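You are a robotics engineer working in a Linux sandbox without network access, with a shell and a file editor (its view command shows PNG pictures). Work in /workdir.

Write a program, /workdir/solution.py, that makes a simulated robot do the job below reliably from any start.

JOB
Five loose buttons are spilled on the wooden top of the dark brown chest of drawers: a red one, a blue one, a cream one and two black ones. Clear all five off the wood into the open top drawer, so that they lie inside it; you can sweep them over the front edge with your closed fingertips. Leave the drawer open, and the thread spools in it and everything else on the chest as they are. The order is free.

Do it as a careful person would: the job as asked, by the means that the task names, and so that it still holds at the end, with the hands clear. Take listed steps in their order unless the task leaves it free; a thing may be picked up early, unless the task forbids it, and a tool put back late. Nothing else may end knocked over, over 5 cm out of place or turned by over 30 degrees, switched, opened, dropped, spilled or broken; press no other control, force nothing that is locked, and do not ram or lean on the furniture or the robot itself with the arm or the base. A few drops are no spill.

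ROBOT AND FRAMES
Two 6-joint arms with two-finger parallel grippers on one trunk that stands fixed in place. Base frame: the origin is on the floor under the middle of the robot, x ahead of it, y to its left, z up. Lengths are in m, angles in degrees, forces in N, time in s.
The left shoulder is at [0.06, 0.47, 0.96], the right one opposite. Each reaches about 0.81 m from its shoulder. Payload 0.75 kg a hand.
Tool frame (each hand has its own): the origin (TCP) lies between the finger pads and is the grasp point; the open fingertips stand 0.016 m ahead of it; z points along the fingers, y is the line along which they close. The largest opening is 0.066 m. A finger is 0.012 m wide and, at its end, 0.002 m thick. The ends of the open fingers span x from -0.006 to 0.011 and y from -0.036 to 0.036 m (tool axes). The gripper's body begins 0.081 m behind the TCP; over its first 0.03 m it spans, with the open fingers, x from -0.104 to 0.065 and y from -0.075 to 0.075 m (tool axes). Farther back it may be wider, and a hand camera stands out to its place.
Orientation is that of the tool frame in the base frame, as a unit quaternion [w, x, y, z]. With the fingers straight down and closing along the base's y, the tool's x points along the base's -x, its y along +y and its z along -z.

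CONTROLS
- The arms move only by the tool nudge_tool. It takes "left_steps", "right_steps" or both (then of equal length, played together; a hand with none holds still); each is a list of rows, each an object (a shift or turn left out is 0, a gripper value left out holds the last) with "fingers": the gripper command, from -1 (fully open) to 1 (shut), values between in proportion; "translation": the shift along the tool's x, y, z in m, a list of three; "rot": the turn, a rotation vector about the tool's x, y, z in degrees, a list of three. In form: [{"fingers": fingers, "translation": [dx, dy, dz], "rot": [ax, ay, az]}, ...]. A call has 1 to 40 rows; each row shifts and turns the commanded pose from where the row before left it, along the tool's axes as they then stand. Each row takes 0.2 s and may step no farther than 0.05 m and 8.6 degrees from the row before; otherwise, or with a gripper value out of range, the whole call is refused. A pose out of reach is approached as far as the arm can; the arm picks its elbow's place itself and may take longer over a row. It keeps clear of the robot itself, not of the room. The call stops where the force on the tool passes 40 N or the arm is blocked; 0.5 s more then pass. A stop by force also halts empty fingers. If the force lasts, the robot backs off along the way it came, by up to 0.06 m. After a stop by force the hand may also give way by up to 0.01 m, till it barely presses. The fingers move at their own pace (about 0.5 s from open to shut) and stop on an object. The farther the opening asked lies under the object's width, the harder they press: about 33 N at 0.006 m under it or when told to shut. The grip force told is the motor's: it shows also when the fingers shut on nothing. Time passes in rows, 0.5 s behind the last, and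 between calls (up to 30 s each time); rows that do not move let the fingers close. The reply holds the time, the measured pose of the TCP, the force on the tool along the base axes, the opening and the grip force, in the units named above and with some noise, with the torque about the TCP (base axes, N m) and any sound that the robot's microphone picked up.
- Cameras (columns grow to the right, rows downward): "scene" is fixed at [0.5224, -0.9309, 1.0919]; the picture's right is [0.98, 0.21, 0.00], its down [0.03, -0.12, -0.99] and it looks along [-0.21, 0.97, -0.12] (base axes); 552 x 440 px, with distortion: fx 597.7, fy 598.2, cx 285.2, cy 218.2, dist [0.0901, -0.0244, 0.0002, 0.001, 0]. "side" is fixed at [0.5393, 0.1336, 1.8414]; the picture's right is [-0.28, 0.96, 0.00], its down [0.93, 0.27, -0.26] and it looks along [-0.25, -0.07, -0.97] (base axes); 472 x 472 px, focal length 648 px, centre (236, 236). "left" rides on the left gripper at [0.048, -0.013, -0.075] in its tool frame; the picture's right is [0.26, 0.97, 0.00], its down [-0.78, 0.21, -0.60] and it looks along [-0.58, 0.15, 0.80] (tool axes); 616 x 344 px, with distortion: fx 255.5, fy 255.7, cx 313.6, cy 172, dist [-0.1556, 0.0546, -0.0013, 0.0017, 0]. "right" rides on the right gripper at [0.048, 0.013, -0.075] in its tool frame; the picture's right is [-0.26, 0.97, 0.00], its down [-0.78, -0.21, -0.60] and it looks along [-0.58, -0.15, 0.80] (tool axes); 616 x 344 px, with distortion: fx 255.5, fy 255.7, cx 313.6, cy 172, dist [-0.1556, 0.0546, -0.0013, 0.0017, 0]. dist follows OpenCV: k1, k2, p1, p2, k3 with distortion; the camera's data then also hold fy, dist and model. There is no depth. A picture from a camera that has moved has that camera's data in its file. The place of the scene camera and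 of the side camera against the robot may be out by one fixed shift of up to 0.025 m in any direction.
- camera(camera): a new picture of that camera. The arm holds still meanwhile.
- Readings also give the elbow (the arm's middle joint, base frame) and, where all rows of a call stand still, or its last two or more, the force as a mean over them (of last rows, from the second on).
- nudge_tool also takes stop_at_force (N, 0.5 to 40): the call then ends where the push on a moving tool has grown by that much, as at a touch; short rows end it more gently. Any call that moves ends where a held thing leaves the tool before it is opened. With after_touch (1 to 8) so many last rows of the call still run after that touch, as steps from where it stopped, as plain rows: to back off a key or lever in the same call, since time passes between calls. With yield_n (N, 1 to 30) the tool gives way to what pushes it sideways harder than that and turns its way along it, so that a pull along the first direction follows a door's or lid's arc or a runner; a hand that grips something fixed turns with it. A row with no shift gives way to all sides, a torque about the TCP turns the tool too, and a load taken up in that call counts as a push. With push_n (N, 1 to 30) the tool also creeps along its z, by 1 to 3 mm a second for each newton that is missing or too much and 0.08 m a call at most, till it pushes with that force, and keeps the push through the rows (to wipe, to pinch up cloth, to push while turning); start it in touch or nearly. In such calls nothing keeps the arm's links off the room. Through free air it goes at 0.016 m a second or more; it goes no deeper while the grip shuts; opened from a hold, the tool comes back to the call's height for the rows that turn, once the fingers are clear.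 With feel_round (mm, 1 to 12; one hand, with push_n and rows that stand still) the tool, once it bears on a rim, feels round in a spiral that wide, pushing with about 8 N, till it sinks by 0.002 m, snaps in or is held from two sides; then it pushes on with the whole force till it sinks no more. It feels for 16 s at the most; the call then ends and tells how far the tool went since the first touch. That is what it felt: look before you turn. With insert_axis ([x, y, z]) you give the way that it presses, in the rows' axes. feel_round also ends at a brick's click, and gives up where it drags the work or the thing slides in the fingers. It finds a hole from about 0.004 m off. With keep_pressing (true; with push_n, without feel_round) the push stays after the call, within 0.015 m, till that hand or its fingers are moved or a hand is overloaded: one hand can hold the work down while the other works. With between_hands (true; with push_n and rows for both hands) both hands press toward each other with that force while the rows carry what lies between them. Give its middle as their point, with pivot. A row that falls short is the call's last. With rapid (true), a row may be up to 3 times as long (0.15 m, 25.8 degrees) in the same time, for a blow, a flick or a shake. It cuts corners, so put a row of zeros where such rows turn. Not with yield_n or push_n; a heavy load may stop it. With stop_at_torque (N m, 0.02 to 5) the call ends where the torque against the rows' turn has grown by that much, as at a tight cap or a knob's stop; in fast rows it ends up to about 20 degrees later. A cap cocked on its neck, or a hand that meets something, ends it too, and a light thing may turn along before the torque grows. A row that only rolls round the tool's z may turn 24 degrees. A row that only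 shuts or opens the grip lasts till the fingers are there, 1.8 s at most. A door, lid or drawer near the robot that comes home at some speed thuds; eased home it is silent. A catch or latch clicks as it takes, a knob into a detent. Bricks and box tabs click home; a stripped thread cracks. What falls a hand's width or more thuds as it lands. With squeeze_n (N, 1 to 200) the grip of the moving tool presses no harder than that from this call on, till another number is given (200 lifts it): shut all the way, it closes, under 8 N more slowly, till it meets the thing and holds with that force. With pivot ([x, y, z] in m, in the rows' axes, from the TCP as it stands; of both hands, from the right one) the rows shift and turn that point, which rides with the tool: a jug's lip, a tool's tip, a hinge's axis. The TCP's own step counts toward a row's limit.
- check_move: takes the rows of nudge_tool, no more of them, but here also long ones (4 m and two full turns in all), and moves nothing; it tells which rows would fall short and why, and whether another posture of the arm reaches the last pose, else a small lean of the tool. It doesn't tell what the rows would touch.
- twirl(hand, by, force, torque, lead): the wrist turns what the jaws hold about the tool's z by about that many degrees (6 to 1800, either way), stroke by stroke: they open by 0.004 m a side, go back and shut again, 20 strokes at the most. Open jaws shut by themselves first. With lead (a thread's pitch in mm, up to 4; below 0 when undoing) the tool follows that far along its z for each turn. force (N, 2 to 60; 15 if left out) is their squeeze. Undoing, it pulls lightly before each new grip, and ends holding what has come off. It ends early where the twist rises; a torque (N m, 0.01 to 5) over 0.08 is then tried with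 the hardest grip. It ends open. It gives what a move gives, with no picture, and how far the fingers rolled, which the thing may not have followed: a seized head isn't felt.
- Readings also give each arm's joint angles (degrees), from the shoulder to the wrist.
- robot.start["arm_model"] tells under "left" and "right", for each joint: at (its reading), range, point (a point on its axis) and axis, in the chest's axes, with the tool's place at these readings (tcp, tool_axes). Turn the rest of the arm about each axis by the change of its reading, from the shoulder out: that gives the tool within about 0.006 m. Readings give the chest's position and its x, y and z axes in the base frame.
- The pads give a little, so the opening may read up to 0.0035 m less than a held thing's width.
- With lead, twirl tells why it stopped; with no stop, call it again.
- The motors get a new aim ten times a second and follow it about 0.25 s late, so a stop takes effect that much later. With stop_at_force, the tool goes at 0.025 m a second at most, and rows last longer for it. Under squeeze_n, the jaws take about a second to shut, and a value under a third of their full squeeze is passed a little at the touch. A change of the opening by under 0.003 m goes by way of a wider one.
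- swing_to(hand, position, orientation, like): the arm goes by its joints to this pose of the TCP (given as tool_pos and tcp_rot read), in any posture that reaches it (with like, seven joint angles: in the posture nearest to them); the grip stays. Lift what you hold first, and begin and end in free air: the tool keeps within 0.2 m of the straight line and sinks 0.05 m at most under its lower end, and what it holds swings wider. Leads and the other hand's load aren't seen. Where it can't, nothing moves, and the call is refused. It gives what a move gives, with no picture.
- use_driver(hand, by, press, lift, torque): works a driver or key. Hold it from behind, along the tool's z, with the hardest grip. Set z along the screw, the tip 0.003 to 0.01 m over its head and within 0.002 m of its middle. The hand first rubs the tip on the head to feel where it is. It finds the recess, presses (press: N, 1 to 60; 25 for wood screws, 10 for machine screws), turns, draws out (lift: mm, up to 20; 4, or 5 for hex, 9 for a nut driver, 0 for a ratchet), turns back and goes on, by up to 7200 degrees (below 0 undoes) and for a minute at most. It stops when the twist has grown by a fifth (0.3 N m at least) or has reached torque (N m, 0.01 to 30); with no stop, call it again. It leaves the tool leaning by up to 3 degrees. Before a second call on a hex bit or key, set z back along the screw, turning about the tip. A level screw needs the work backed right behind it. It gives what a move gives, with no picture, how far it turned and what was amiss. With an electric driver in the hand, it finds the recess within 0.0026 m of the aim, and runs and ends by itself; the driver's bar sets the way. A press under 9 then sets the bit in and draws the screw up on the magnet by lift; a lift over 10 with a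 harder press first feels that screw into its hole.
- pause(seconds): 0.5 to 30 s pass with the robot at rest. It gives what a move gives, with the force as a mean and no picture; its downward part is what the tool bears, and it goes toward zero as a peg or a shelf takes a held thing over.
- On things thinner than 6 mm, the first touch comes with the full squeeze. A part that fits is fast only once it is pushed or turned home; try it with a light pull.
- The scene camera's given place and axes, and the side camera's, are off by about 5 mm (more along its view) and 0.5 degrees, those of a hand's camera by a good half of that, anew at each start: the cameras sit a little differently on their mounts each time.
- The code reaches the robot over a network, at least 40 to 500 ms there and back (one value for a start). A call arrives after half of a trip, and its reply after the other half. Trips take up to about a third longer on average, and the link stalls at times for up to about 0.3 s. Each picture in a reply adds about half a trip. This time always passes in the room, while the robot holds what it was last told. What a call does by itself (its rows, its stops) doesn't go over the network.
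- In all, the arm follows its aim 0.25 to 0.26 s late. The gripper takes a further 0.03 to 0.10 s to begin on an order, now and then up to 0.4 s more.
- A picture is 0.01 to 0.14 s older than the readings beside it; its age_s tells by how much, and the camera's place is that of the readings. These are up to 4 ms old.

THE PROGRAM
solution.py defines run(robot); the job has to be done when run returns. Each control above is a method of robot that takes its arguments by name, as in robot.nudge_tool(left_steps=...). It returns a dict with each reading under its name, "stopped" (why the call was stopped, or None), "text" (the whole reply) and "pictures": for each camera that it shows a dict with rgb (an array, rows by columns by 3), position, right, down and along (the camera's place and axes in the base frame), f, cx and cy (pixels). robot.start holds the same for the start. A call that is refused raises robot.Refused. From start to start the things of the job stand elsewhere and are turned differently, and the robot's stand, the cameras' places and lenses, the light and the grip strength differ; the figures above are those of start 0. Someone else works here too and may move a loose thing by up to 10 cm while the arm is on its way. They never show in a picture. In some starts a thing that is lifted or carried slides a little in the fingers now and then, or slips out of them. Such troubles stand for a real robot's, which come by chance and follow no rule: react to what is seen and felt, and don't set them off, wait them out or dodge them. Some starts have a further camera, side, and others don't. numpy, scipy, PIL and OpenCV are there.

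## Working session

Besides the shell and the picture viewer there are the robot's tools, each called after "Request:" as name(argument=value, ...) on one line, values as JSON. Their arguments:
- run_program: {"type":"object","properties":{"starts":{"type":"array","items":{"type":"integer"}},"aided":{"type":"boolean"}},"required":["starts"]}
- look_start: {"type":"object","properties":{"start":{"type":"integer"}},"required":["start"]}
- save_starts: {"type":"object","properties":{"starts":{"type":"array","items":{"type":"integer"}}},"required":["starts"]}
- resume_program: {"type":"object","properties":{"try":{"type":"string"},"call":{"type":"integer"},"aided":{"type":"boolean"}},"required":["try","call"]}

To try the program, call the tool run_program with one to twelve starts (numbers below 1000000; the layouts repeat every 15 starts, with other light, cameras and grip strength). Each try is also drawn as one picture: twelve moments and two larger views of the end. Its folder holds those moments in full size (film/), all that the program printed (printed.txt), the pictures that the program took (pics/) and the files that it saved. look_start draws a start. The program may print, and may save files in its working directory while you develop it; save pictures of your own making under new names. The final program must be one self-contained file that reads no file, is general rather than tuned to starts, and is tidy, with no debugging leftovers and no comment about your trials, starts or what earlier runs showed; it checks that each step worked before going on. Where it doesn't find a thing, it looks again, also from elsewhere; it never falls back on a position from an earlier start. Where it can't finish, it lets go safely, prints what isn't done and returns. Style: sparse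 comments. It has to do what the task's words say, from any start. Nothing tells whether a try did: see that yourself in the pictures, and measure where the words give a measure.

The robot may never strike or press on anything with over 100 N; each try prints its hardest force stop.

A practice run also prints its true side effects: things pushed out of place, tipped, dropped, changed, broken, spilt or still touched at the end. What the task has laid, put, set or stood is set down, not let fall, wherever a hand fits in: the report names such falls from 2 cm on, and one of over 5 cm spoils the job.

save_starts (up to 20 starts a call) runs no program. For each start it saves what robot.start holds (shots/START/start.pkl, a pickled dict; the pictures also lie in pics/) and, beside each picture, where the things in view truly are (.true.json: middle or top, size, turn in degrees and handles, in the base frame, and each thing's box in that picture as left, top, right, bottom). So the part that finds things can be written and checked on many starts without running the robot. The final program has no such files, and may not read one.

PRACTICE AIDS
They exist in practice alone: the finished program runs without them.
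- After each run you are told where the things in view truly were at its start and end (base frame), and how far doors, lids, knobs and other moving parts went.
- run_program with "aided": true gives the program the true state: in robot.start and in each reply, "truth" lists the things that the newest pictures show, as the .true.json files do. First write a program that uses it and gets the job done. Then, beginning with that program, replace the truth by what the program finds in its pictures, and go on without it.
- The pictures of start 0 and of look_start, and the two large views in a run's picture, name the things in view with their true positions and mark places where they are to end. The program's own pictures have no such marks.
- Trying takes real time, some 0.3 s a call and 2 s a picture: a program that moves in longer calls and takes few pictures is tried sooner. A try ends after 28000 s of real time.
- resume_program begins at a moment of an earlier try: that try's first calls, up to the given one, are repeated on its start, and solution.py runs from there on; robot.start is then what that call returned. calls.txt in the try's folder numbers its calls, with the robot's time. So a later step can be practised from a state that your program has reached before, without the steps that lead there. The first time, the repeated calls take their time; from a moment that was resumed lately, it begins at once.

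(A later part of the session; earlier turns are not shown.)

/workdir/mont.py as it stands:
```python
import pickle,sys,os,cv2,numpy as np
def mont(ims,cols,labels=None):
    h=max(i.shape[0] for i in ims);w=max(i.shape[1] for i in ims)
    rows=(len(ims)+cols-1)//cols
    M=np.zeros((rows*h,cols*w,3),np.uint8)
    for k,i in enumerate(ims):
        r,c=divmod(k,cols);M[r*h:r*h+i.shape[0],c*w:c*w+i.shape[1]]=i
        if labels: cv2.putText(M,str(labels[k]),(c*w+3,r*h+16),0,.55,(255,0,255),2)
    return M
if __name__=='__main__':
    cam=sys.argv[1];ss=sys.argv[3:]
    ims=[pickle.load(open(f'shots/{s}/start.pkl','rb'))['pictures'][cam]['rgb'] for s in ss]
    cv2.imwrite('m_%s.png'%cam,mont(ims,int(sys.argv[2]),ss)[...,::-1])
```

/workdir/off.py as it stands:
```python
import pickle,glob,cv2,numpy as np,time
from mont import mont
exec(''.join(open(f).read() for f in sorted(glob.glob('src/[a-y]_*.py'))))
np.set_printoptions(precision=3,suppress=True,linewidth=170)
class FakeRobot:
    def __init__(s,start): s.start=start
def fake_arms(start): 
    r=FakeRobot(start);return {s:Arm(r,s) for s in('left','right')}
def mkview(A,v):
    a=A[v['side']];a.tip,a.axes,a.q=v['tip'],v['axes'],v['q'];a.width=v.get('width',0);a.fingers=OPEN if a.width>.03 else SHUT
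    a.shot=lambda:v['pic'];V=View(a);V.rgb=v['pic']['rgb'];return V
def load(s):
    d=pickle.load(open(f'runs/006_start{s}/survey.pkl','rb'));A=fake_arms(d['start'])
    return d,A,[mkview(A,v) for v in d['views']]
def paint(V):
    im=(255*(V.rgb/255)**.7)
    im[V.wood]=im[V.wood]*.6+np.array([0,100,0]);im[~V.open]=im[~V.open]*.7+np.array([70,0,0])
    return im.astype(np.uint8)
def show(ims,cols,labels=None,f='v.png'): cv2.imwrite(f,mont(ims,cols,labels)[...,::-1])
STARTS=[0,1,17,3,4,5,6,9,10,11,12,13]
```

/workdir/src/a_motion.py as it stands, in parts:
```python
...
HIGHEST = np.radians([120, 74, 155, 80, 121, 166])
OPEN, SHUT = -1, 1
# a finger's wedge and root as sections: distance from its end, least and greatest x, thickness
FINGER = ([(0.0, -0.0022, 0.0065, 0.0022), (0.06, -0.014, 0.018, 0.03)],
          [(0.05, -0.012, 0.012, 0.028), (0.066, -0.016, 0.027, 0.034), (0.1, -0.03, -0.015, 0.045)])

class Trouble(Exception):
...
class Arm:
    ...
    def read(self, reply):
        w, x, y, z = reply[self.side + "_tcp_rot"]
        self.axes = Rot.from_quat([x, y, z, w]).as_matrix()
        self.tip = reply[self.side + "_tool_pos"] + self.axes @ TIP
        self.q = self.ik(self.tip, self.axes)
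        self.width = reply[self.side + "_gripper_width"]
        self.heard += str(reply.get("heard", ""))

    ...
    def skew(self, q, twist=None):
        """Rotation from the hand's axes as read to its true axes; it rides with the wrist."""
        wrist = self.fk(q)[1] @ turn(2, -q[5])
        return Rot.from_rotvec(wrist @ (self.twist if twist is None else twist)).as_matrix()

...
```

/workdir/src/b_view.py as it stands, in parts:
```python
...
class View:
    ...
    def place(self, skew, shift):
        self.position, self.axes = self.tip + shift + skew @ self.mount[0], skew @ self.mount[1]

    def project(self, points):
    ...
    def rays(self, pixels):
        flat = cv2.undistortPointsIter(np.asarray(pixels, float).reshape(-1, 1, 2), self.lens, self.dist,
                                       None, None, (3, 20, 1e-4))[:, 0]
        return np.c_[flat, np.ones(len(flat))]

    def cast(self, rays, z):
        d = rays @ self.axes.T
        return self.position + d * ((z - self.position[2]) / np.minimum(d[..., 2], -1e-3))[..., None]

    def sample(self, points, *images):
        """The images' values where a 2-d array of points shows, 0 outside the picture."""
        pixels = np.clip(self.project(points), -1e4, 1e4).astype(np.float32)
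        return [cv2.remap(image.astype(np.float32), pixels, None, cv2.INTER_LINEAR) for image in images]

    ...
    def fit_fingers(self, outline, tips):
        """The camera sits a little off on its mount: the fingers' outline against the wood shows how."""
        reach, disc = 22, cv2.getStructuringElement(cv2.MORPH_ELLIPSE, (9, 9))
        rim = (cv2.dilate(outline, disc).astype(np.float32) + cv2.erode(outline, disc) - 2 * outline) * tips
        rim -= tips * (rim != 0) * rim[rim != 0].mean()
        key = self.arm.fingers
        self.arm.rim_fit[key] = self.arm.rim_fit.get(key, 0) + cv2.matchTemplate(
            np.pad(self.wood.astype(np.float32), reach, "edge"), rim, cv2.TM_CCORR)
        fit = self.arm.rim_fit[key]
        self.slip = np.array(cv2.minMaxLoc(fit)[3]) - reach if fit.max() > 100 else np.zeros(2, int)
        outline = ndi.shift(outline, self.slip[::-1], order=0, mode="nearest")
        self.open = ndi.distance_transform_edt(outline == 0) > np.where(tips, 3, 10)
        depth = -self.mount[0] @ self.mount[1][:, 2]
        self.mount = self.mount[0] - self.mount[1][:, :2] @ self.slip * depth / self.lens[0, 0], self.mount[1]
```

View /workdir/v.png

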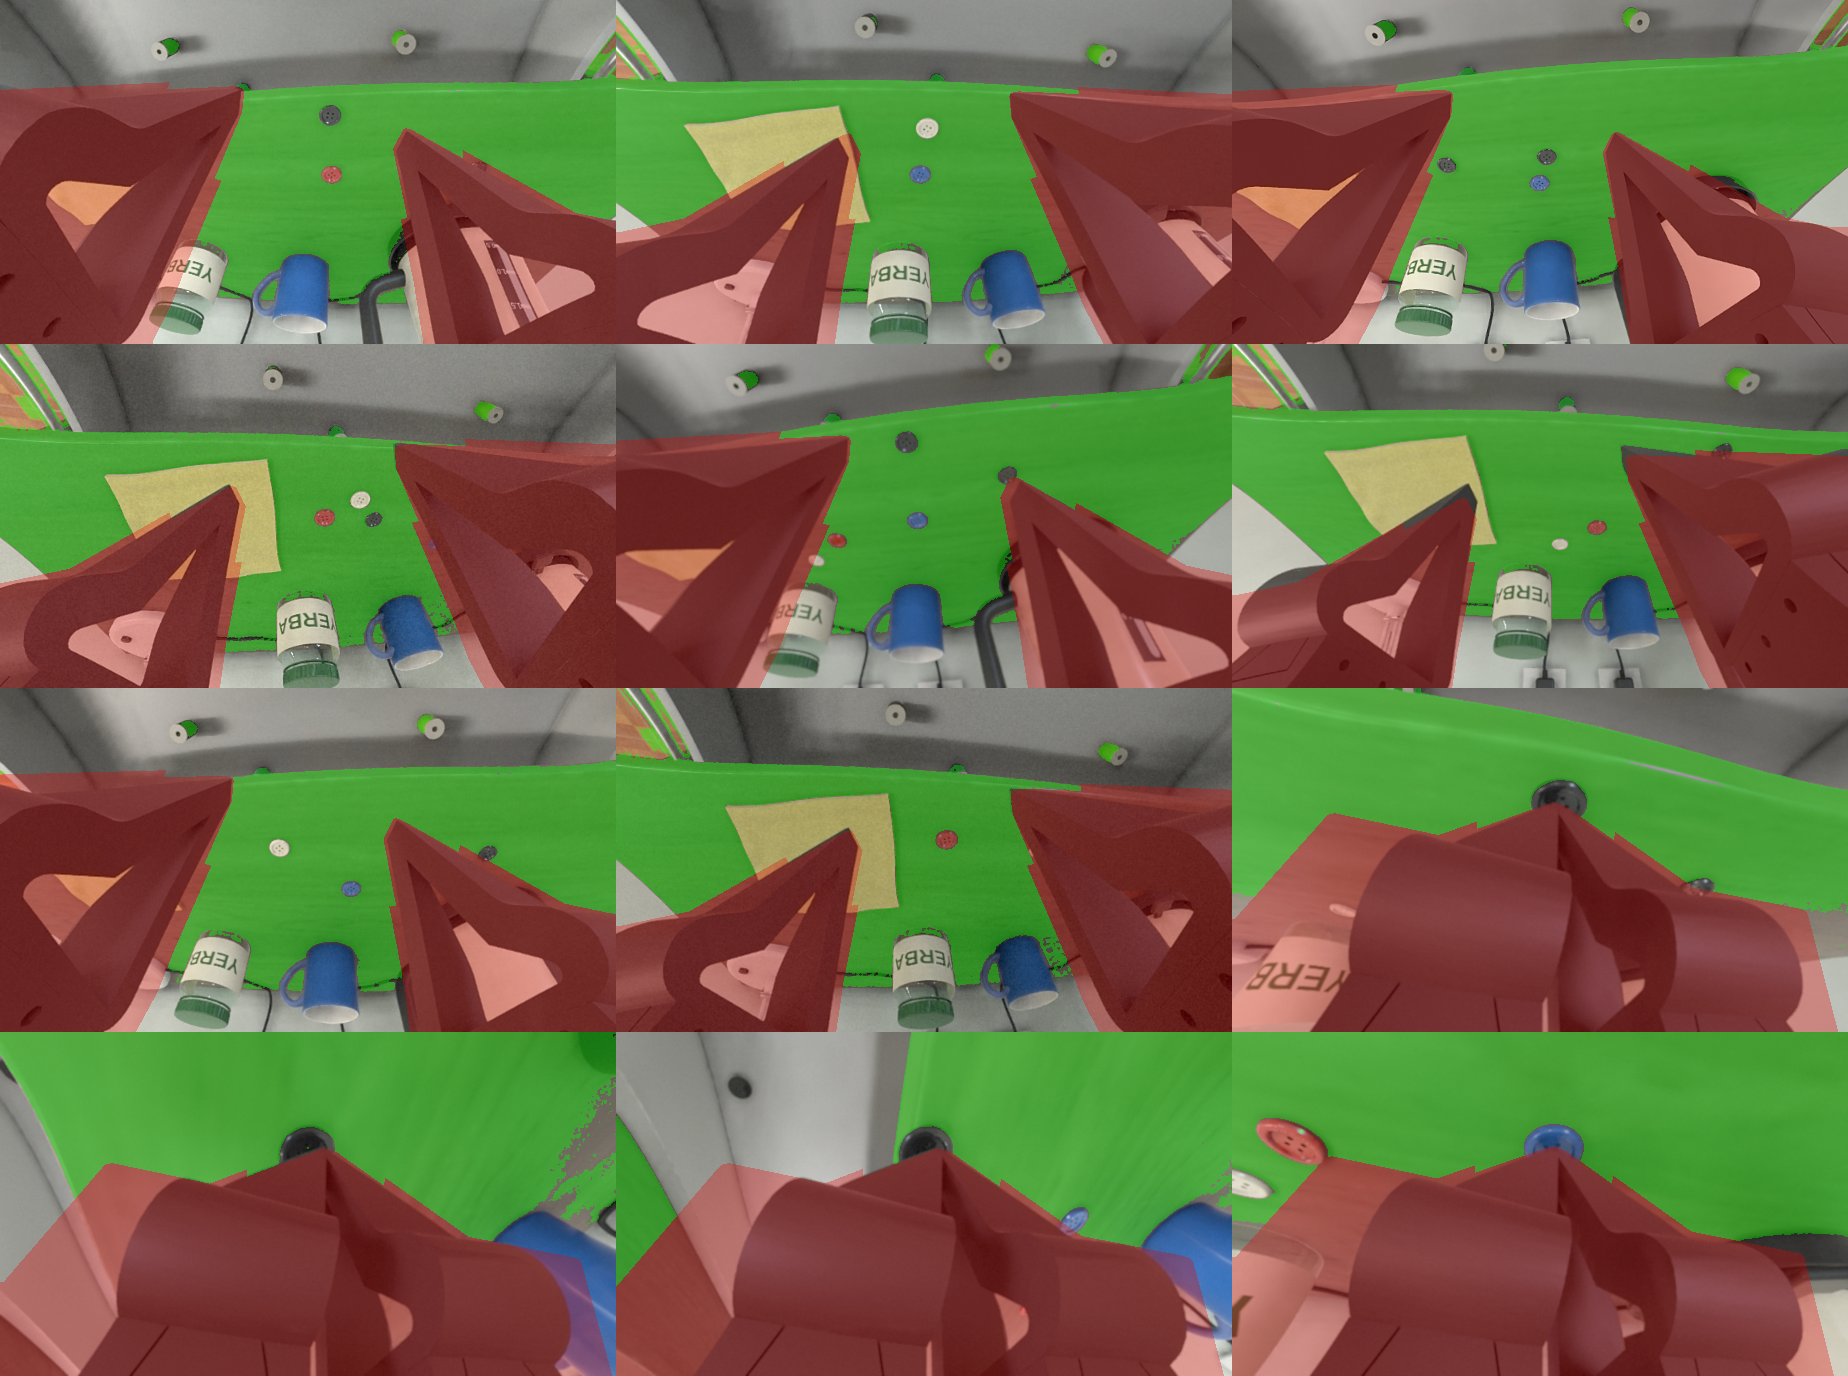

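```bash
cd /workdir && python3 - <<'E'
s=open('src/b_view.py').read()
s=s.replace('np.pad(self.wood.astype(np.float32), reach, "edge")','np.pad((self.wood | (self.light > 0.3)).astype(np.float32), reach, "edge")')
s=s.replace("> np.where(tips, 3, 10)","> np.where(tips, 3 if key == SHUT else 5, 10)")
s+='''
    def buttons(self, table, grid):
        """Discs of a button's size with wood around them, on a grid of 1 mm."""
        plane = np.dstack([grid, np.full(grid.shape[:2], table + THICK / 2)])
        seen, wood, red, yellow, light = self.sample(plane, self.open, self.wood, self.red, self.yellow, self.light)
        r = np.hypot(*np.mgrid[-18:19, -18:19]) / 1000

        def mean(image, where):
            return cv2.filter2D(image, -1, (where / where.sum()).astype(np.float32))

        disc, ring = r <= RADIUS, (r > RADIUS) & (r <= RADIUS + 0.006)
        shown, shown_ring = mean(seen, disc), mean(seen, ring)
        filled = 1 - mean(wood, disc) / (shown + 1e-6)
        framed = mean(wood, ring) / (shown_ring + 1e-6)
        score = np.where((shown > 0.4) & (shown_ring > 0.3), filled * framed, 0)
        found = []
        for i, j in np.argwhere((score > 0.5) & (filled > 0.65) & (score == ndi.maximum_filter(score, 19))):
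            core = (np.linalg.norm(grid - grid[i, j], axis=-1) < 0.7 * RADIUS) & (seen > 0.9)
            if not core.any() or any(np.linalg.norm(grid[i, j] - b.at) < RADIUS for b in found):
                continue
            colour = ("red" if np.median(red[core]) > 0.2 else "cream" if np.median(light[core]) > 0.45
                      else "blue" if np.median(yellow[core]) < -0.5 else "black")
            near = np.s_[max(i - 4, 0):i + 5, max(j - 4, 0):j + 5]
            weight = np.maximum(score[near] - score[i, j] + 0.04, 0)[..., None]
            found.append(Button((grid[near] * weight).sum((0, 1)) / weight.sum(), colour, score[i, j], shown[i, j]))
        return found

    def edge_rays(self, table):
        """Rays to the line where the grey of the drawer meets the wood of the top."""
        plane = np.dstack([*np.meshgrid(np.arange(0.2, 0.6, 0.001), np.arange(-0.6, 0.6, 0.01), indexing="ij"),
                           np.full((400, 120), table)])
        wood, grey = self.sample(plane, self.wood, self.open & (self.red < -0.09) & (abs(self.yellow) < 0.3))
        behind, before = [ndi.uniform_filter1d(a, 24, 0) for a in (wood, grey)]
        step = np.minimum(behind[24:], before[:-24])
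        column = np.nonzero(step.max(0) > 0.85)[0]
        if len(column) < 8:
            return np.zeros((0, 3))
        points = plane[step.argmax(0)[column] + 12, column]
        fits = [points[:, 0] - slope * points[:, 1] for slope in np.arange(-0.25, 0.25, 0.01)]
        inside = max((abs(x - np.median(x)) < 0.003 for x in fits), key=np.sum)
        if inside.sum() < 8:
            return np.zeros((0, 3))
        return self.rays(self.project(np.array([p.mean(0) for p in np.array_split(points[inside], 4)])))


class Button:
    def __init__(self, at, colour, score=1.0, shown=1.0):
        self.at, self.colour, self.score, self.shown = at, colour, score, shown


def mesh(low, high, step):
    return np.stack(np.meshgrid(*[np.arange(a, b, step) for a, b in zip(low, high)], indexing="ij"), -1)
'''
open('src/b_view.py','w').write(s)
s=open('src/a_motion.py').read()
s=s.replace('''OPEN, SHUT = -1, 1
''','''OPEN, SHUT = -1, 1
RADIUS, THICK = 0.011, 0.004               # a button
TABLE, SLAB = 0.86, 0.022                  # about how high the chest is, and its top's thickness
''')
open('src/a_motion.py','w').write(s)
E
cat > src/c_map.py <<'E'


# ---------------------------------------------------------------- the chest's top

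def align(views, table):
    """Turns and shifts the views until they agree on the buttons and the front edge.

    Returns the top's height and its front edge as (x at y = 0, slope); sets each arm's twist.
    """
    arms = list(dict.fromkeys(v.arm for v in views))
    area = mesh((0.28, -0.6), (0.8, 0.6), 0.001)
    for v in views:
        v.place(v.arm.skew(v.q), np.zeros(3))
    marks = [[b for b in v.buttons(table, area) if b.shown > 0.9 and b.score > 0.6] for v in views]
    spots = [v.rays(v.project(np.array([[*b.at, table + THICK / 2] for b in m]))) if m else np.zeros((0, 3))
             for v, m in zip(views, marks)]
    edges = [v.edge_rays(table) for v in views]
    if sum(len(e) > 0 for e in edges) < 2:
        raise Trouble("the chest's front edge is not in view")
    owner = np.concatenate([np.full(len(m), i) for i, m in enumerate(marks)])
    colour = np.array([b.colour for m in marks for b in m])

    def lay(p):
        per_arm, per_view = p[3:3 + 6 * len(arms)].reshape(-1, 6), p[3 + 6 * len(arms):].reshape(-1, 3)
        for v, own in zip(views, per_view):
            both = per_arm[arms.index(v.arm)]
            v.place(v.arm.skew(v.q, both[:3] + own), both[3:])
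        rim = np.vstack([np.where(v.position[0] < p[1], v.cast(e, p[0] - SLAB), v.cast(e, p[0]))
                         for v, e in zip(views, edges)])
        return np.vstack([v.cast(s, p[0] + THICK / 2) for v, s in zip(views, spots)])[:, :2], rim

    def misfit(p):
        at, rim = lay(p)
        errors = np.concatenate([((at - share @ at)[share.diagonal() < 1]).ravel() / 0.0015,
                                 (rim[:, 0] - p[1] - p[2] * rim[:, 1]) / 0.0015])
        return np.r_[errors / (1 + (errors / soft) ** 2) ** 0.25, (p - guess) / spread]

    guess = np.r_[table, 0.4, 0.0, np.zeros(6 * len(arms) + 3 * len(views))]
    spread = np.r_[0.006, 1.0, 0.02, np.tile([0.07] * 3 + [0.004] * 3, len(arms)), np.full(3 * len(views), 0.012)]
    p = guess.copy()
    p[3:3 + 6 * len(arms)] = np.concatenate([np.r_[arm.twist, 0, 0, 0] for arm in arms])
    p[1] = np.median(lay(p)[1][:, 0])
    for near, near_black, soft in ((0.12, 0.0, 5.0), (0.03, 0.012, 2.0), (0.012, 0.012, 1.0)):
        at = lay(p)[0]
        same = ((np.linalg.norm(at[:, None] - at, axis=-1) < np.where(colour == "black", near_black, near))
                & (colour[:, None] == colour) & (owner[:, None] != owner)) | np.eye(len(at), dtype=bool)
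        share = same / same.sum(1, keepdims=True)
        p = least_squares(misfit, p, x_scale=spread.clip(max=0.02), max_nfev=12).x
    lay(p)
    for i, arm in enumerate(arms):
        arm.twist, arm.offset = p[3 + 6 * i:6 + 6 * i], p[6 + 6 * i:9 + 6 * i]
    return p[0], p[1:3]
E
cat > f5.py <<'E'
from off import *
area=mesh((0.28,-0.6),(0.8,0.6),0.001)
for s in STARTS:
    t=time.time();d,A,V=load(s)
    T=np.unique([x['centre'][:2] for x in d['truth'] if x['name']=='button'],axis=0);e=[x for x in d['truth'] if 'inside' in x['name']][0]['top'][0]-.047
    z,edge=align(V,TABLE);t=time.time()-t
    E=[];F=[];S=[]
    for i,v in enumerate(V):
        for b in v.buttons(z,area):
            k=np.linalg.norm(T-b.at,axis=1).argmin()
            if np.linalg.norm(T[k]-b.at)<.025:E.append(np.r_[k,(b.at-T[k])*1e3]);S.append(b.score)
            else:F.append((i,b.at.round(3).tolist(),b.colour,round(float(b.score),2)))
    E=np.array(E)
    print(s,'t%.1f z%.4f edge%+.1f %.3f'%(t,z,(edge[0]-e)*1e3,edge[1]),np.degrees(A['left'].twist).round(1),np.degrees(A['right'].twist).round(1),'minscore %.2f'%min(S),F)
    print('    ',' '.join('n%d %s~%.1f'%((E[:,0]==k).sum(),E[E[:,0]==k,1:].mean(0).round(0),E[E[:,0]==k,1:].std(0).max()) if (E[:,0]==k).any() else 'MISS' for k in range(len(T))))
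E
python3 f5.py
```

```text
0 t3.4 z0.8602 edge+7.9 -0.001 [ 2.9 -0.3 -0.5] [-2.4  0.4  2. ] minscore 0.53 [(0, [0.37, -0.018], 'black', 0.53), (0, [0.407, 0.485], 'red', 0.6), (1, [0.37, -0.156], 'black', 0.51), (1, [0.675, 0.082], 'blue', 0.58), (2, [0.552, 0.219], 'black', 0.55), (2, [0.735, -0.029], 'blue', 0.52), (2, [0.755, -0.039], 'blue', 0.52), (2, [0.776, -0.046], 'black', 0.51), (3, [0.368, 0.337], 'black', 0.67), (4, [0.371, 0.031], 'black', 0.54), (4, [0.771, 0.436], 'black', 0.58), (5, [0.368, 0.174], 'black', 0.61), (5, [0.368, 0.439], 'red', 0.56), (5, [0.404, 0.483], 'red', 0.58), (6, [0.331, -0.561], 'red', 0.63), (6, [0.37, -0.007], 'black', 0.55), (6, [0.408, -0.485], 'red', 0.58), (6, [0.413, -0.176], 'cream', 0.74), (7, [0.37, 0.123], 'black', 0.53), (7, [0.631, -0.481], 'cream', 0.52), (8, [0.368, -0.373], 'red', 0.57), (8, [0.733, -0.0], 'black', 0.5), (8, [0.754, -0.002], 'black', 0.53), (8, [0.777, -0.001], 'black', 0.51), (9, [0.371, -0.351], 'red', 0.59), (9, [0.48, -0.169], 'cream', 0.53), (9, [0.545, -0.479], 'cream', 0.5), (9, [0.763, 0.192], 'black', 0.54), (9, [0.778, 0.006], 'black', 0.5), (9, [0.797, 0.008], 'black', 0.51), (10, [0.28, -0.483], 'red', 0.59), (10, [0.28, -0.414], 'red', 0.54), (10, [0.367, -0.435], 'red', 0.51), (10, [0.368, -0.398], 'red', 0.52), (10, [0.371, -0.048], 'black', 0.53), (10, [0.647, -0.151], 'black', 0.61), (10, [0.761, -0.208], 'black', 0.56), (10, [0.762, -0.228], 'black', 0.56), (10, [0.763, -0.183], 'black', 0.61), (11, [0.295, -0.472], 'cream', 0.57), (11, [0.296, -0.52], 'cream', 0.59), (11, [0.301, -0.442], 'red', 0.5), (11, [0.324, -0.475], 'red', 0.54), (11, [0.327, -0.545], 'red', 0.51), (11, [0.36, -0.438], 'red', 0.53), (11, [0.368, -0.205], 'black', 0.61), (11, [0.425, -0.277], 'cream', 0.55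), (11, [0.429, -0.484], 'cream', 0.5), (11, [0.519, -0.315], 'cream', 0.59), (11, [0.576, -0.306], 'cream', 0.59), (11, [0.77, -0.256], 'black', 0.53)]
     n5 [-1.  0.]~0.3 n6 [-2.  2.]~1.1 n3 [-2. -0.]~0.2 n3 [-2. -8.]~11.5 n3 [-0.  4.]~2.4
1 t3.5 z0.8613 edge+6.5 0.006 [-4.6  2.3 -0.4] [-6.2 -1.7 -0.3] minscore 0.63 [(0, [0.368, 0.073], 'black', 0.54), (0, [0.439, 0.522], 'black', 0.53), (1, [0.368, -0.064], 'black', 0.53), (1, [0.453, -0.126], 'cream', 0.53), (2, [0.6, 0.239], 'black', 0.51), (2, [0.74, 0.017], 'black', 0.53), (2, [0.765, 0.007], 'black', 0.52), (3, [0.369, 0.368], 'black', 0.52), (3, [0.542, 0.33], 'black', 0.57), (3, [0.547, 0.344], 'black', 0.55), (3, [0.562, 0.363], 'black', 0.5), (3, [0.574, 0.382], 'black', 0.5), (3, [0.586, 0.4], 'black', 0.55), (3, [0.65, 0.492], 'black', 0.6), (3, [0.799, -0.073], 'black', 0.54), (4, [0.368, 0.417], 'red', 0.51), (4, [0.37, 0.066], 'black', 0.54), (4, [0.677, 0.124], 'blue', 0.56), (5, [0.368, 0.469], 'red', 0.56), (5, [0.37, 0.208], 'black', 0.59), (5, [0.485, 0.525], 'cream', 0.51), (6, [0.419, -0.22], 'cream', 0.51), (7, [0.281, -0.416], 'red', 0.54), (7, [0.28, -0.361], 'red', 0.54), (7, [0.582, -0.425], 'cream', 0.52), (8, [0.705, -0.242], 'cream', 0.52), (8, [0.73, 0.044], 'black', 0.52), (8, [0.757, 0.048], 'black', 0.52), (8, [0.798, -0.194], 'black', 0.54), (9, [0.367, -0.317], 'red', 0.62), (9, [0.503, -0.412], 'cream', 0.51), (9, [0.731, -0.197], 'black', 0.58), (9, [0.731, -0.168], 'black', 0.57), (9, [0.741, 0.052], 'black', 0.54), (9, [0.754, 0.228], 'black', 0.53), (10, [0.368, 0.013], 'black', 0.54), (10, [0.411, -0.131], 'cream', 0.79), (10, [0.574, -0.419], 'cream', 0.5), (10, [0.738, -0.203], 'black', 0.55), (10, [0.752, -0.1], 'black', 0.7), (10, [0.798, -0.097], 'black', 0.52), (11, [0.293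, -0.439], 'red', 0.53), (11, [0.314, -0.463], 'red', 0.55), (11, [0.339, -0.464], 'red', 0.51), (11, [0.365, -0.175], 'black', 0.58), (11, [0.424, -0.271], 'cream', 0.59)]
     n5 [-3. -5.]~1.0 n2 [-5. -5.]~0.2 n5 [-4. -6.]~1.1 n3 [-2. -5.]~1.1 n3 [-3. -7.]~1.6
17 t3.9 z0.8602 edge+8.6 0.001 [0.9 1.8 2.8] [ 2.9 -2.1 -2. ] minscore 0.55 [(0, [0.497, 0.528], 'cream', 0.53), (1, [0.708, 0.523], 'black', 0.55), (2, [0.369, 0.48], 'cream', 0.63), (2, [0.428, 0.53], 'cream', 0.5), (2, [0.618, 0.244], 'black', 0.69), (2, [0.658, 0.243], 'black', 0.55), (2, [0.762, 0.012], 'blue', 0.52), (2, [0.781, 0.007], 'black', 0.53), (2, [0.798, 0.007], 'black', 0.53), (3, [0.752, 0.018], 'blue', 0.51), (4, [0.369, 0.423], 'red', 0.51), (4, [0.372, 0.015], 'black', 0.52), (4, [0.667, 0.124], 'blue', 0.51), (4, [0.706, 0.5], 'black', 0.52), (5, [0.371, 0.149], 'black', 0.51), (5, [0.37, 0.474], 'red', 0.6), (5, [0.37, 0.511], 'red', 0.55), (5, [0.501, 0.531], 'cream', 0.53), (6, [0.291, -0.418], 'red', 0.54), (6, [0.324, -0.449], 'red', 0.51), (6, [0.327, -0.536], 'red', 0.7), (6, [0.369, -0.367], 'black', 0.51), (6, [0.515, 0.041], 'black', 0.56), (6, [0.573, -0.256], 'cream', 0.63), (7, [0.286, -0.352], 'red', 0.55), (7, [0.366, -0.358], 'red', 0.52), (7, [0.453, -0.39], 'black', 0.6), (7, [0.476, -0.392], 'black', 0.52), (7, [0.521, 0.183], 'black', 0.53), (7, [0.66, -0.103], 'cream', 0.58), (8, [0.404, 0.012], 'black', 0.69), (8, [0.405, 0.033], 'black', 0.53), (8, [0.527, -0.293], 'black', 0.54), (8, [0.542, -0.315], 'black', 0.59), (8, [0.711, -0.247], 'black', 0.51), (9, [0.463, -0.414], 'cream', 0.51), (9, [0.785, 0.242], 'black', 0.52), (10, [0.289, -0.366], 'cream', 0.75), (10, [0.296, -0.48], 'red', 0.5), (10, [0.369, -0.027], 'black', 0.57), (10, [0.437, -0.357], 'black', 0.6),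 (10, [0.773, -0.175], 'black', 0.52), (11, [0.288, -0.509], 'cream', 0.7), (11, [0.315, -0.436], 'red', 0.53), (11, [0.317, -0.457], 'red', 0.54), (11, [0.367, -0.182], 'black', 0.6), (11, [0.426, -0.273], 'cream', 0.69)]
     n7 [-2. -4.]~1.0 n6 [-4. -4.]~6.9 n7 [-3. -4.]~1.6 n5 [-8.  1.]~6.1 n4 [ 1. -3.]~0.4
3 t3.8 z0.8629 edge+5.0 0.004 [-5.7  1.2  1. ] [ 5.5 -3.8  3. ] minscore 0.59 [(0, [0.355, 0.422], 'red', 0.52), (0, [0.367, 0.067], 'black', 0.54), (0, [0.367, 0.081], 'black', 0.56), (0, [0.38, 0.476], 'red', 0.5), (1, [0.366, -0.065], 'black', 0.54), (1, [0.586, 0.48], 'cream', 0.51), (2, [0.365, -0.27], 'cream', 0.51), (2, [0.746, -0.035], 'blue', 0.51), (2, [0.764, -0.044], 'black', 0.51), (2, [0.781, -0.05], 'black', 0.51), (3, [0.366, 0.348], 'red', 0.64), (3, [0.366, 0.336], 'black', 0.54), (3, [0.537, 0.488], 'cream', 0.5), (4, [0.367, 0.071], 'black', 0.63), (5, [0.365, 0.436], 'red', 0.56), (5, [0.369, 0.198], 'black', 0.53), (5, [0.397, 0.478], 'red', 0.51), (6, [0.324, -0.54], 'red', 0.67), (6, [0.364, -0.127], 'black', 0.53), (6, [0.365, -0.153], 'black', 0.54), (6, [0.563, 0.022], 'black', 0.62), (6, [0.568, -0.298], 'cream', 0.58), (7, [0.364, 0.005], 'black', 0.52), (7, [0.456, -0.405], 'black', 0.52), (7, [0.466, -0.146], 'black', 0.51), (7, [0.472, -0.442], 'black', 0.51), (7, [0.488, -0.414], 'black', 0.57), (7, [0.498, -0.081], 'black', 0.56), (7, [0.508, -0.057], 'black', 0.53), (7, [0.594, -0.468], 'cream', 0.54), (7, [0.636, -0.134], 'cream', 0.52), (8, [0.432, 0.015], 'black', 0.63), (8, [0.442, 0.068], 'black', 0.55), (8, [0.456, 0.019], 'black', 0.53), (8, [0.46, 0.343], 'black', 0.57), (8, [0.553, -0.355], 'black', 0.63), (8, [0.735, -0.281], 'black', 0.55), (8, [0.75, 0.001], 'black', 0.51), (8, [0.771, 0.0], 'black', 0.51), (9, [0.364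, -0.346], 'red', 0.5), (9, [0.368, 0.184], 'black', 0.5), (9, [0.465, -0.441], 'cream', 0.51), (9, [0.761, -0.248], 'black', 0.56), (9, [0.797, 0.01], 'black', 0.51), (10, [0.367, -0.131], 'black', 0.51), (10, [0.366, -0.101], 'black', 0.51), (10, [0.436, -0.366], 'black', 0.68), (10, [0.606, -0.469], 'cream', 0.52), (10, [0.769, -0.138], 'cream', 0.54), (10, [0.774, -0.25], 'black', 0.54), (10, [0.775, -0.227], 'black', 0.58), (11, [0.28, -0.497], 'cream', 0.6), (11, [0.311, -0.431], 'red', 0.51), (11, [0.312, -0.455], 'red', 0.52), (11, [0.364, -0.242], 'black', 0.59), (11, [0.432, -0.342], 'black', 0.65), (11, [0.49, -0.147], 'black', 0.59)]
     n7 [-5. -1.]~1.1 n3 [-4. -1.]~0.6 n3 [-5. -0.]~1.0 n5 [-4.  2.]~2.2 n2 [-5.  3.]~0.5
4 t3.6 z0.8624 edge+7.6 -0.002 [-1.2 -1.5 -0.5] [ 2.3 -1.3 -3.9] minscore 0.65 [(0, [0.369, 0.053], 'black', 0.55), (0, [0.568, 0.576], 'cream', 0.5), (1, [0.362, 0.473], 'red', 0.53), (1, [0.369, -0.101], 'black', 0.53), (1, [0.752, 0.059], 'black', 0.51), (1, [0.77, 0.052], 'black', 0.51), (1, [0.797, 0.052], 'black', 0.55), (2, [0.293, -0.25], 'red', 0.52), (2, [0.367, -0.337], 'red', 0.64), (2, [0.367, 0.478], 'black', 0.66), (2, [0.499, -0.068], 'cream', 0.5), (2, [0.743, 0.083], 'black', 0.5), (2, [0.767, 0.076], 'black', 0.51), (2, [0.797, 0.077], 'black', 0.53), (3, [0.767, 0.081], 'blue', 0.51), (3, [0.787, 0.075], 'blue', 0.52), (4, [0.37, 0.058], 'black', 0.53), (5, [0.365, 0.514], 'red', 0.54), (5, [0.369, 0.194], 'black', 0.64), (5, [0.368, 0.229], 'black', 0.51), (5, [0.578, 0.576], 'cream', 0.51), (5, [0.689, 0.493], 'black', 0.6), (6, [0.329, -0.528], 'red', 0.58), (6, [0.426, -0.191], 'cream', 0.62), (7, [0.293, -0.315], 'red', 0.55), (7, [0.412, -0.073], 'cream', 0.54), (7, [0.432, -0.375], 'cream', 0.55), (7, [0.502, -0.375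], 'cream', 0.53), (8, [0.289, -0.315], 'red', 0.61), (8, [0.75, 0.117], 'black', 0.51), (8, [0.769, -0.164], 'black', 0.56), (8, [0.771, 0.121], 'black', 0.51), (9, [0.371, -0.33], 'red', 0.51), (9, [0.425, -0.373], 'cream', 0.51), (9, [0.735, -0.189], 'black', 0.53), (9, [0.772, -0.153], 'black', 0.53), (10, [0.323, -0.33], 'red', 0.54), (10, [0.36, -0.315], 'red', 0.55), (10, [0.412, -0.074], 'cream', 0.56), (10, [0.417, -0.138], 'cream', 0.62), (10, [0.523, -0.378], 'cream', 0.53), (10, [0.78, -0.124], 'black', 0.55), (11, [0.293, -0.508], 'cream', 0.6), (11, [0.324, -0.516], 'red', 0.53), (11, [0.423, -0.183], 'cream', 0.52)]
     n6 [-3.  0.]~0.2 n6 [-3. -1.]~0.5 n2 [-2. -0.]~0.3 n4 [-3.  1.]~0.8 n4 [-2.  1.]~0.4
5 t3.1 z0.8587 edge+8.1 0.002 [ 2.7  0.8 -0.6] [-3.  -0.9 -0.9] minscore 0.63 [(0, [0.296, 0.463], 'red', 0.53), (0, [0.417, 0.48], 'red', 0.5), (1, [0.463, -0.134], 'cream', 0.64), (2, [0.605, -0.121], 'cream', 0.68), (2, [0.662, 0.243], 'black', 0.53), (2, [0.782, -0.241], 'black', 0.53), (3, [0.798, 0.016], 'blue', 0.53), (4, [0.421, 0.028], 'black', 0.53), (4, [0.684, 0.471], 'black', 0.58), (4, [0.724, 0.124], 'blue', 0.58), (5, [0.419, 0.2], 'black', 0.54), (5, [0.419, 0.472], 'red', 0.64), (5, [0.42, 0.508], 'red', 0.54), (5, [0.544, 0.527], 'cream', 0.51), (6, [0.293, -0.396], 'red', 0.55), (6, [0.294, -0.461], 'red', 0.58), (6, [0.33, -0.583], 'red', 0.55), (6, [0.414, -0.379], 'black', 0.5), (7, [0.294, -0.362], 'red', 0.61), (8, [0.775, 0.237], 'black', 0.53), (8, [0.785, 0.049], 'black', 0.52), (9, [0.42, -0.324], 'red', 0.57), (9, [0.553, -0.425], 'cream', 0.52), (9, [0.797, 0.242], 'black', 0.6), (9, [0.797, 0.06], 'blue', 0.5), (10, [0.327, -0.476], 'red', 0.59), (10, [0.341, -0.376], 'cream', 0.58), (10, [0.419, -0.01], 'black', 0.52), (10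, [0.462, -0.129], 'cream', 0.7), (10, [0.463, -0.153], 'cream', 0.54), (10, [0.798, -0.225], 'black', 0.51), (11, [0.34, -0.471], 'cream', 0.61), (11, [0.341, -0.517], 'cream', 0.58), (11, [0.367, -0.465], 'red', 0.56), (11, [0.476, -0.27], 'cream', 0.67)]
     n3 [-3. -3.]~0.6 n3 [-2. -4.]~0.4 n4 [-2. -4.]~0.6 n3 [-1. -4.]~0.3 n4 [-3. -5.]~1.7
6 t3.7 z0.8608 edge+3.6 0.005 [-1.9  0.3 -4.1] [ 3.8  5.2 -1.6] minscore 0.68 [(0, [0.357, 0.468], 'red', 0.56), (0, [0.365, 0.108], 'black', 0.65), (0, [0.408, 0.533], 'red', 0.65), (0, [0.433, 0.528], 'black', 0.54), (1, [0.281, 0.433], 'red', 0.51), (1, [0.364, -0.042], 'black', 0.54), (1, [0.404, 0.53], 'red', 0.56), (1, [0.42, -0.124], 'cream', 0.51), (1, [0.431, 0.526], 'black', 0.72), (1, [0.667, 0.128], 'blue', 0.55), (2, [0.577, 0.254], 'black', 0.53), (2, [0.739, 0.024], 'black', 0.51), (2, [0.764, 0.014], 'black', 0.51), (3, [0.749, 0.022], 'black', 0.51), (4, [0.366, 0.094], 'black', 0.61), (5, [0.364, 0.465], 'red', 0.56), (5, [0.365, 0.502], 'red', 0.57), (5, [0.368, 0.222], 'black', 0.54), (5, [0.405, 0.529], 'red', 0.56), (5, [0.46, 0.526], 'cream', 0.52), (6, [0.424, -0.592], 'black', 0.57), (8, [0.364, -0.365], 'red', 0.52), (8, [0.733, 0.05], 'black', 0.51), (8, [0.755, 0.051], 'black', 0.5), (8, [0.762, -0.162], 'black', 0.58), (8, [0.767, -0.187], 'black', 0.54), (10, [0.289, -0.57], 'red', 0.69), (10, [0.29, -0.374], 'cream', 0.6), (10, [0.29, -0.349], 'cream', 0.55), (10, [0.292, -0.498], 'red', 0.51), (10, [0.31, -0.598], 'red', 0.64), (10, [0.322, -0.411], 'red', 0.53), (10, [0.333, -0.504], 'red', 0.56), (10, [0.337, -0.55], 'red', 0.55), (10, [0.357, -0.598], 'red', 0.5), (10, [0.357, -0.571], 'red', 0.58), (10, [0.358, -0.53], 'red', 0.59), (10, [0.358, -0.5], 'red', 0.6), (10, [0.359, -0.459], 'red',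 0.58), (10, [0.359, -0.431], 'red', 0.62), (10, [0.36, -0.391], 'red', 0.64), (10, [0.361, -0.362], 'red', 0.62), (10, [0.377, -0.55], 'red', 0.6), (10, [0.378, -0.48], 'red', 0.54), (10, [0.406, -0.129], 'cream', 0.76), (10, [0.408, -0.157], 'cream', 0.59), (10, [0.56, -0.429], 'cream', 0.51), (10, [0.607, -0.372], 'black', 0.62), (10, [0.608, -0.396], 'black', 0.58), (10, [0.685, -0.194], 'black', 0.57), (11, [0.292, -0.526], 'cream', 0.52), (11, [0.295, -0.461], 'cream', 0.55), (11, [0.417, -0.564], 'black', 0.54)]
     n4 [-7. -2.]~3.4 n5 [-4. -0.]~0.6 n5 [-5.  0.]~0.6 n5 [-6. -0.]~0.9 n2 [-7. -1.]~0.2
9 t3.5 z0.8630 edge+4.6 0.001 [-1.   2.2 -0.1] [ 5.7  2.  -0. ] minscore 0.60 [(0, [0.467, 0.536], 'cream', 0.5), (1, [0.366, -0.107], 'black', 0.51), (1, [0.683, 0.529], 'black', 0.51), (2, [0.736, 0.027], 'blue', 0.51), (2, [0.766, 0.014], 'black', 0.52), (2, [0.789, 0.008], 'black', 0.51), (3, [0.756, 0.021], 'blue', 0.51), (3, [0.799, 0.218], 'black', 0.55), (4, [0.365, 0.423], 'red', 0.51), (4, [0.368, 0.041], 'black', 0.53), (4, [0.681, 0.129], 'blue', 0.59), (4, [0.706, 0.124], 'blue', 0.51), (4, [0.717, 0.121], 'blue', 0.51), (4, [0.754, 0.112], 'blue', 0.51), (5, [0.367, 0.511], 'red', 0.55), (5, [0.367, 0.179], 'black', 0.57), (5, [0.368, 0.473], 'red', 0.59), (5, [0.476, 0.532], 'cream', 0.51), (6, [0.329, -0.541], 'red', 0.61), (6, [0.366, -0.369], 'black', 0.51), (6, [0.423, -0.268], 'cream', 0.58), (7, [0.287, -0.351], 'red', 0.5), (7, [0.366, 0.064], 'black', 0.54), (7, [0.769, -0.211], 'black', 0.53), (8, [0.744, 0.053], 'black', 0.52), (8, [0.763, 0.054], 'black', 0.52), (8, [0.782, 0.057], 'black', 0.52), (9, [0.752, -0.249], 'black', 0.57), (9, [0.778, -0.159], 'black', 0.62), (9, [0.784, -0.192], 'black', 0.54), (10, [0.289, -0.363], 'cream', 0.7),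 (10, [0.366, -0.065], 'black', 0.51), (10, [0.542, -0.433], 'cream', 0.52), (10, [0.765, -0.156], 'black', 0.52), (10, [0.77, -0.177], 'black', 0.52), (11, [0.28, -0.599], 'red', 0.51), (11, [0.289, -0.502], 'cream', 0.58), (11, [0.289, -0.489], 'cream', 0.58), (11, [0.317, -0.453], 'red', 0.53), (11, [0.319, -0.523], 'red', 0.57), (11, [0.341, -0.454], 'red', 0.51), (11, [0.422, -0.27], 'cream', 0.59)]
     n3 [-4. -2.]~0.2 n3 [-4. -2.]~0.9 n4 [-2. -2.]~1.1 n3 [-3. -1.]~0.6 n4 [-3. -1.]~0.4
10 t3.5 z0.8582 edge+8.4 0.005 [ 3.1  1.5 -1.4] [ 0.7  0.6 -1.2] minscore 0.68 [(0, [0.37, -0.011], 'black', 0.51), (0, [0.468, -0.072], 'cream', 0.55), (0, [0.557, 0.578], 'cream', 0.56), (0, [0.765, 0.205], 'black', 0.54), (0, [0.797, 0.201], 'black', 0.52), (1, [0.734, 0.571], 'black', 0.51), (2, [0.371, 0.498], 'cream', 0.56), (2, [0.535, -0.069], 'cream', 0.52), (2, [0.556, -0.069], 'cream', 0.59), (2, [0.722, 0.285], 'black', 0.57), (2, [0.743, 0.077], 'black', 0.52), (2, [0.779, 0.069], 'black', 0.52), (2, [0.798, 0.073], 'black', 0.51), (3, [0.555, -0.069], 'cream', 0.86), (3, [0.772, 0.071], 'black', 0.51), (3, [0.799, 0.238], 'black', 0.62), (4, [0.371, 0.019], 'black', 0.54), (5, [0.371, 0.188], 'black', 0.54), (5, [0.371, 0.17], 'black', 0.54), (5, [0.372, 0.52], 'red', 0.64), (6, [0.296, -0.544], 'red', 0.51), (6, [0.331, -0.532], 'red', 0.56), (6, [0.426, -0.217], 'cream', 0.58), (7, [0.37, -0.339], 'red', 0.5), (7, [0.413, -0.079], 'cream', 0.56), (7, [0.416, -0.119], 'cream', 0.51), (7, [0.432, -0.384], 'cream', 0.62), (8, [0.43, -0.223], 'cream', 0.57), (8, [0.74, 0.107], 'black', 0.51), (8, [0.757, 0.11], 'black', 0.52), (9, [0.773, 0.124], 'black', 0.5), (9, [0.797, 0.132], 'black', 0.5), (10, [0.291, -0.374], 'cream', 0.62), (10, [0.293, -0.341], 'cream', 0.59),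 (10, [0.32, -0.334], 'red', 0.58), (10, [0.345, -0.334], 'red', 0.5), (10, [0.36, -0.318], 'red', 0.54), (10, [0.419, -0.151], 'cream', 0.52), (10, [0.484, -0.383], 'cream', 0.53), (10, [0.762, -0.107], 'black', 0.53), (10, [0.765, -0.139], 'black', 0.56), (11, [0.291, -0.512], 'cream', 0.61), (11, [0.293, -0.482], 'cream', 0.54), (11, [0.324, -0.521], 'red', 0.52), (11, [0.368, -0.185], 'black', 0.52), (11, [0.426, -0.217], 'cream', 0.59)]
     n5 [-1. -2.]~0.4 n5 [-1. -3.]~1.6 n3 [ 1. -2.]~0.3 n5 [ 1. -1.]~0.2 n4 [-1. -3.]~0.3
11 t4.7 z0.8580 edge+8.5 -0.002 [-1.2  0.1  2.8] [3.2 1.3 1.5] minscore 0.56 [(0, [0.578, 0.576], 'cream', 0.52), (2, [0.492, -0.069], 'cream', 0.52), (2, [0.539, 0.365], 'black', 0.54), (2, [0.595, 0.461], 'black', 0.55), (2, [0.755, 0.078], 'black', 0.52), (2, [0.777, 0.074], 'black', 0.52), (2, [0.797, 0.076], 'black', 0.5), (4, [0.37, 0.009], 'black', 0.51), (5, [0.596, 0.575], 'cream', 0.54), (6, [0.405, -0.44], 'red', 0.51), (6, [0.407, -0.531], 'red', 0.52), (7, [0.28, -0.486], 'red', 0.66), (7, [0.289, -0.34], 'red', 0.51), (7, [0.293, -0.575], 'red', 0.54), (7, [0.316, -0.558], 'red', 0.63), (7, [0.324, -0.338], 'red', 0.53), (7, [0.327, -0.349], 'red', 0.52), (7, [0.327, -0.428], 'red', 0.54), (7, [0.348, -0.317], 'red', 0.53), (7, [0.369, 0.075], 'black', 0.54), (7, [0.371, -0.341], 'red', 0.52), (7, [0.406, -0.384], 'red', 0.63), (8, [0.352, -0.538], 'red', 0.51), (8, [0.369, -0.267], 'black', 0.51), (8, [0.681, 0.122], 'blue', 0.51), (9, [0.344, -0.352], 'red', 0.52), (9, [0.376, -0.367], 'red', 0.52), (9, [0.779, -0.095], 'black', 0.51), (9, [0.78, -0.109], 'black', 0.53), (9, [0.781, -0.082], 'black', 0.51), (9, [0.783, -0.153], 'black', 0.53), (10, [0.281, -0.459], 'red', 0.55), (10, [0.294, -0.327], 'cream', 0.56), (10, [0.294,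 -0.366], 'cream', 0.55), (10, [0.297, -0.479], 'red', 0.51), (10, [0.323, -0.396], 'red', 0.52), (10, [0.344, -0.395], 'red', 0.53), (10, [0.362, -0.577], 'red', 0.61), (10, [0.362, -0.549], 'red', 0.53), (10, [0.363, -0.509], 'red', 0.56), (10, [0.364, -0.314], 'red', 0.51), (10, [0.364, -0.414], 'red', 0.57), (10, [0.369, -0.08], 'black', 0.53), (10, [0.369, -0.065], 'black', 0.51), (10, [0.381, -0.529], 'red', 0.57), (10, [0.425, -0.376], 'cream', 0.52), (10, [0.427, -0.215], 'cream', 0.51), (10, [0.473, -0.378], 'cream', 0.52), (11, [0.291, -0.459], 'cream', 0.63), (11, [0.293, -0.512], 'cream', 0.59), (11, [0.361, -0.404], 'red', 0.59), (11, [0.424, -0.222], 'cream', 0.56), (11, [0.458, -0.343], 'black', 0.52)]
     n9 [-2. -0.]~2.4 n4 [-2.  1.]~0.8 n4 [-0.  0.]~0.4 n6 [-2. -0.]~0.4 n4 [-1.  0.]~0.4
12 t4.5 z0.8531 edge+7.5 0.008 [ 5.7  1.3 -3.5] [-1.8  4.4  2.1] minscore 0.67 [(0, [0.394, 0.51], 'red', 0.58), (0, [0.58, 0.58], 'cream', 0.51), (1, [0.462, -0.078], 'cream', 0.59), (2, [0.384, -0.289], 'red', 0.57), (2, [0.417, 0.429], 'black', 0.5), (2, [0.518, -0.07], 'cream', 0.5), (2, [0.615, -0.117], 'cream', 0.5), (2, [0.746, 0.287], 'black', 0.51), (3, [0.417, -0.22], 'red', 0.58), (3, [0.418, -0.238], 'red', 0.56), (3, [0.602, -0.066], 'cream', 0.78), (3, [0.606, 0.433], 'black', 0.59), (3, [0.784, 0.077], 'black', 0.5), (3, [0.797, 0.072], 'black', 0.5), (4, [0.42, 0.025], 'black', 0.54), (4, [0.541, -0.071], 'cream', 0.62), (5, [0.418, 0.187], 'black', 0.59), (5, [0.422, 0.522], 'red', 0.54), (5, [0.621, 0.575], 'cream', 0.5), (6, [0.335, -0.562], 'red', 0.54), (6, [0.385, -0.379], 'red', 0.53), (6, [0.41, -0.385], 'red', 0.52), (7, [0.293, -0.369], 'red', 0.53), (7, [0.338, -0.461], 'red', 0.51), (7, [0.414, -0.321], 'black', 0.5), (7, [0.474, -0.404], 'cream',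 0.52), (7, [0.479, 0.129], 'red', 0.88), (8, [0.797, 0.076], 'black', 0.55), (9, [0.369, -0.301], 'red', 0.51), (9, [0.416, -0.303], 'red', 0.62), (9, [0.456, -0.42], 'red', 0.62), (9, [0.786, 0.09], 'black', 0.52), (9, [0.797, 0.092], 'black', 0.51), (10, [0.339, -0.395], 'cream', 0.6), (10, [0.339, -0.377], 'cream', 0.52), (10, [0.34, -0.518], 'red', 0.56), (10, [0.34, -0.354], 'cream', 0.56), (10, [0.34, -0.341], 'cream', 0.58), (10, [0.413, -0.443], 'red', 0.52), (10, [0.413, -0.331], 'red', 0.67), (10, [0.419, -0.031], 'black', 0.51), (10, [0.465, -0.139], 'cream', 0.56), (10, [0.53, -0.391], 'cream', 0.52), (11, [0.296, -0.596], 'red', 0.52), (11, [0.307, -0.534], 'red', 0.66), (11, [0.338, -0.524], 'cream', 0.58), (11, [0.339, -0.475], 'cream', 0.56), (11, [0.339, -0.503], 'cream', 0.53), (11, [0.341, -0.567], 'red', 0.52), (11, [0.344, -0.441], 'red', 0.54), (11, [0.366, -0.463], 'red', 0.55), (11, [0.394, -0.464], 'red', 0.52), (11, [0.412, -0.555], 'red', 0.6), (11, [0.474, -0.226], 'cream', 0.57)]
     n4 [-2. -2.]~1.4 n3 [-3. -2.]~1.4 n2 [-1. -2.]~0.5 n4 [-2. -3.]~0.7 n3 [-2. -3.]~0.5
13 t3.2 z0.8597 edge+8.4 -0.003 [-0.8 -1.3 -2.3] [-2.3  0.5 -2.1] minscore 0.64 [(0, [0.295, 0.335], 'red', 0.56), (0, [0.369, 0.059], 'black', 0.54), (0, [0.376, 0.525], 'red', 0.53), (0, [0.406, 0.341], 'red', 0.58), (1, [0.369, -0.074], 'black', 0.66), (1, [0.375, 0.425], 'red', 0.54), (2, [0.346, 0.273], 'red', 0.53), (2, [0.368, 0.337], 'red', 0.5), (3, [0.366, 0.244], 'red', 0.52), (4, [0.366, 0.294], 'red', 0.52), (4, [0.367, 0.308], 'red', 0.53), (4, [0.367, 0.348], 'red', 0.56), (4, [0.37, 0.073], 'black', 0.53), (4, [0.403, 0.335], 'red', 0.54), (5, [0.35, 0.369], 'red', 0.55), (5, [0.364, 0.428], 'red', 0.51), (5, [0.371, 0.208], 'black', 0.54), (7, [0.37, -0.518], 'red',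 0.53), (7, [0.374, -0.598], 'red', 0.5), (7, [0.431, -0.469], 'cream', 0.75), (7, [0.744, -0.159], 'black', 0.51), (7, [0.771, -0.16], 'black', 0.51), (8, [0.368, -0.492], 'red', 0.77), (8, [0.652, -0.235], 'black', 0.61), (8, [0.747, -0.176], 'black', 0.51), (8, [0.776, -0.184], 'black', 0.51), (9, [0.787, -0.185], 'blue', 0.51), (10, [0.371, -0.499], 'red', 0.5), (10, [0.371, -0.01], 'black', 0.52), (10, [0.374, -0.599], 'red', 0.56), (10, [0.415, -0.327], 'cream', 0.59), (10, [0.762, -0.147], 'black', 0.53), (10, [0.789, -0.146], 'black', 0.52), (11, [0.28, -0.571], 'red', 0.55), (11, [0.294, -0.535], 'cream', 0.53), (11, [0.37, -0.149], 'black', 0.53)]
     n3 [-1.  2.]~0.9 n3 [-2.  2.]~0.2 n3 [-0.  2.]~0.2 n3 [-1.  2.]~0.1 n3 [-1.  2.]~0.6
```

```bash
cd /workdir && cat > f6.py <<'E'
from off import *
ims=[]
for s in (11,17,6,13):
    d,A,V=load(s);z,edge=align(V,TABLE)
    g=mesh((.34,-.45),(.8,.5),.001);P=np.dstack([g,np.full(g.shape[:2],z)])
    W=0;N=0;C=0;M=0
    for v in V:
        seen,wood,*c=v.sample(P,v.open,v.wood,*v.rgb.transpose(2,0,1));w=seen/np.linalg.norm(P-v.position,axis=-1)**4
        N=N+w;W=W+w*wood;C=C+w[...,None]*np.dstack(c);M=np.maximum(M,wood)
    im=(255*(C/(N[...,None]+1e-9)/255)**.7).astype(np.uint8);im[40,::6]=(0,255,0)
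    ims+=[im,np.dstack([W/(N+1e-9)*255,W/(N+1e-9)*255,M*255]).astype(np.uint8)]
show(ims,2)
E
python3 f6.py
```

```text
(no output)
```

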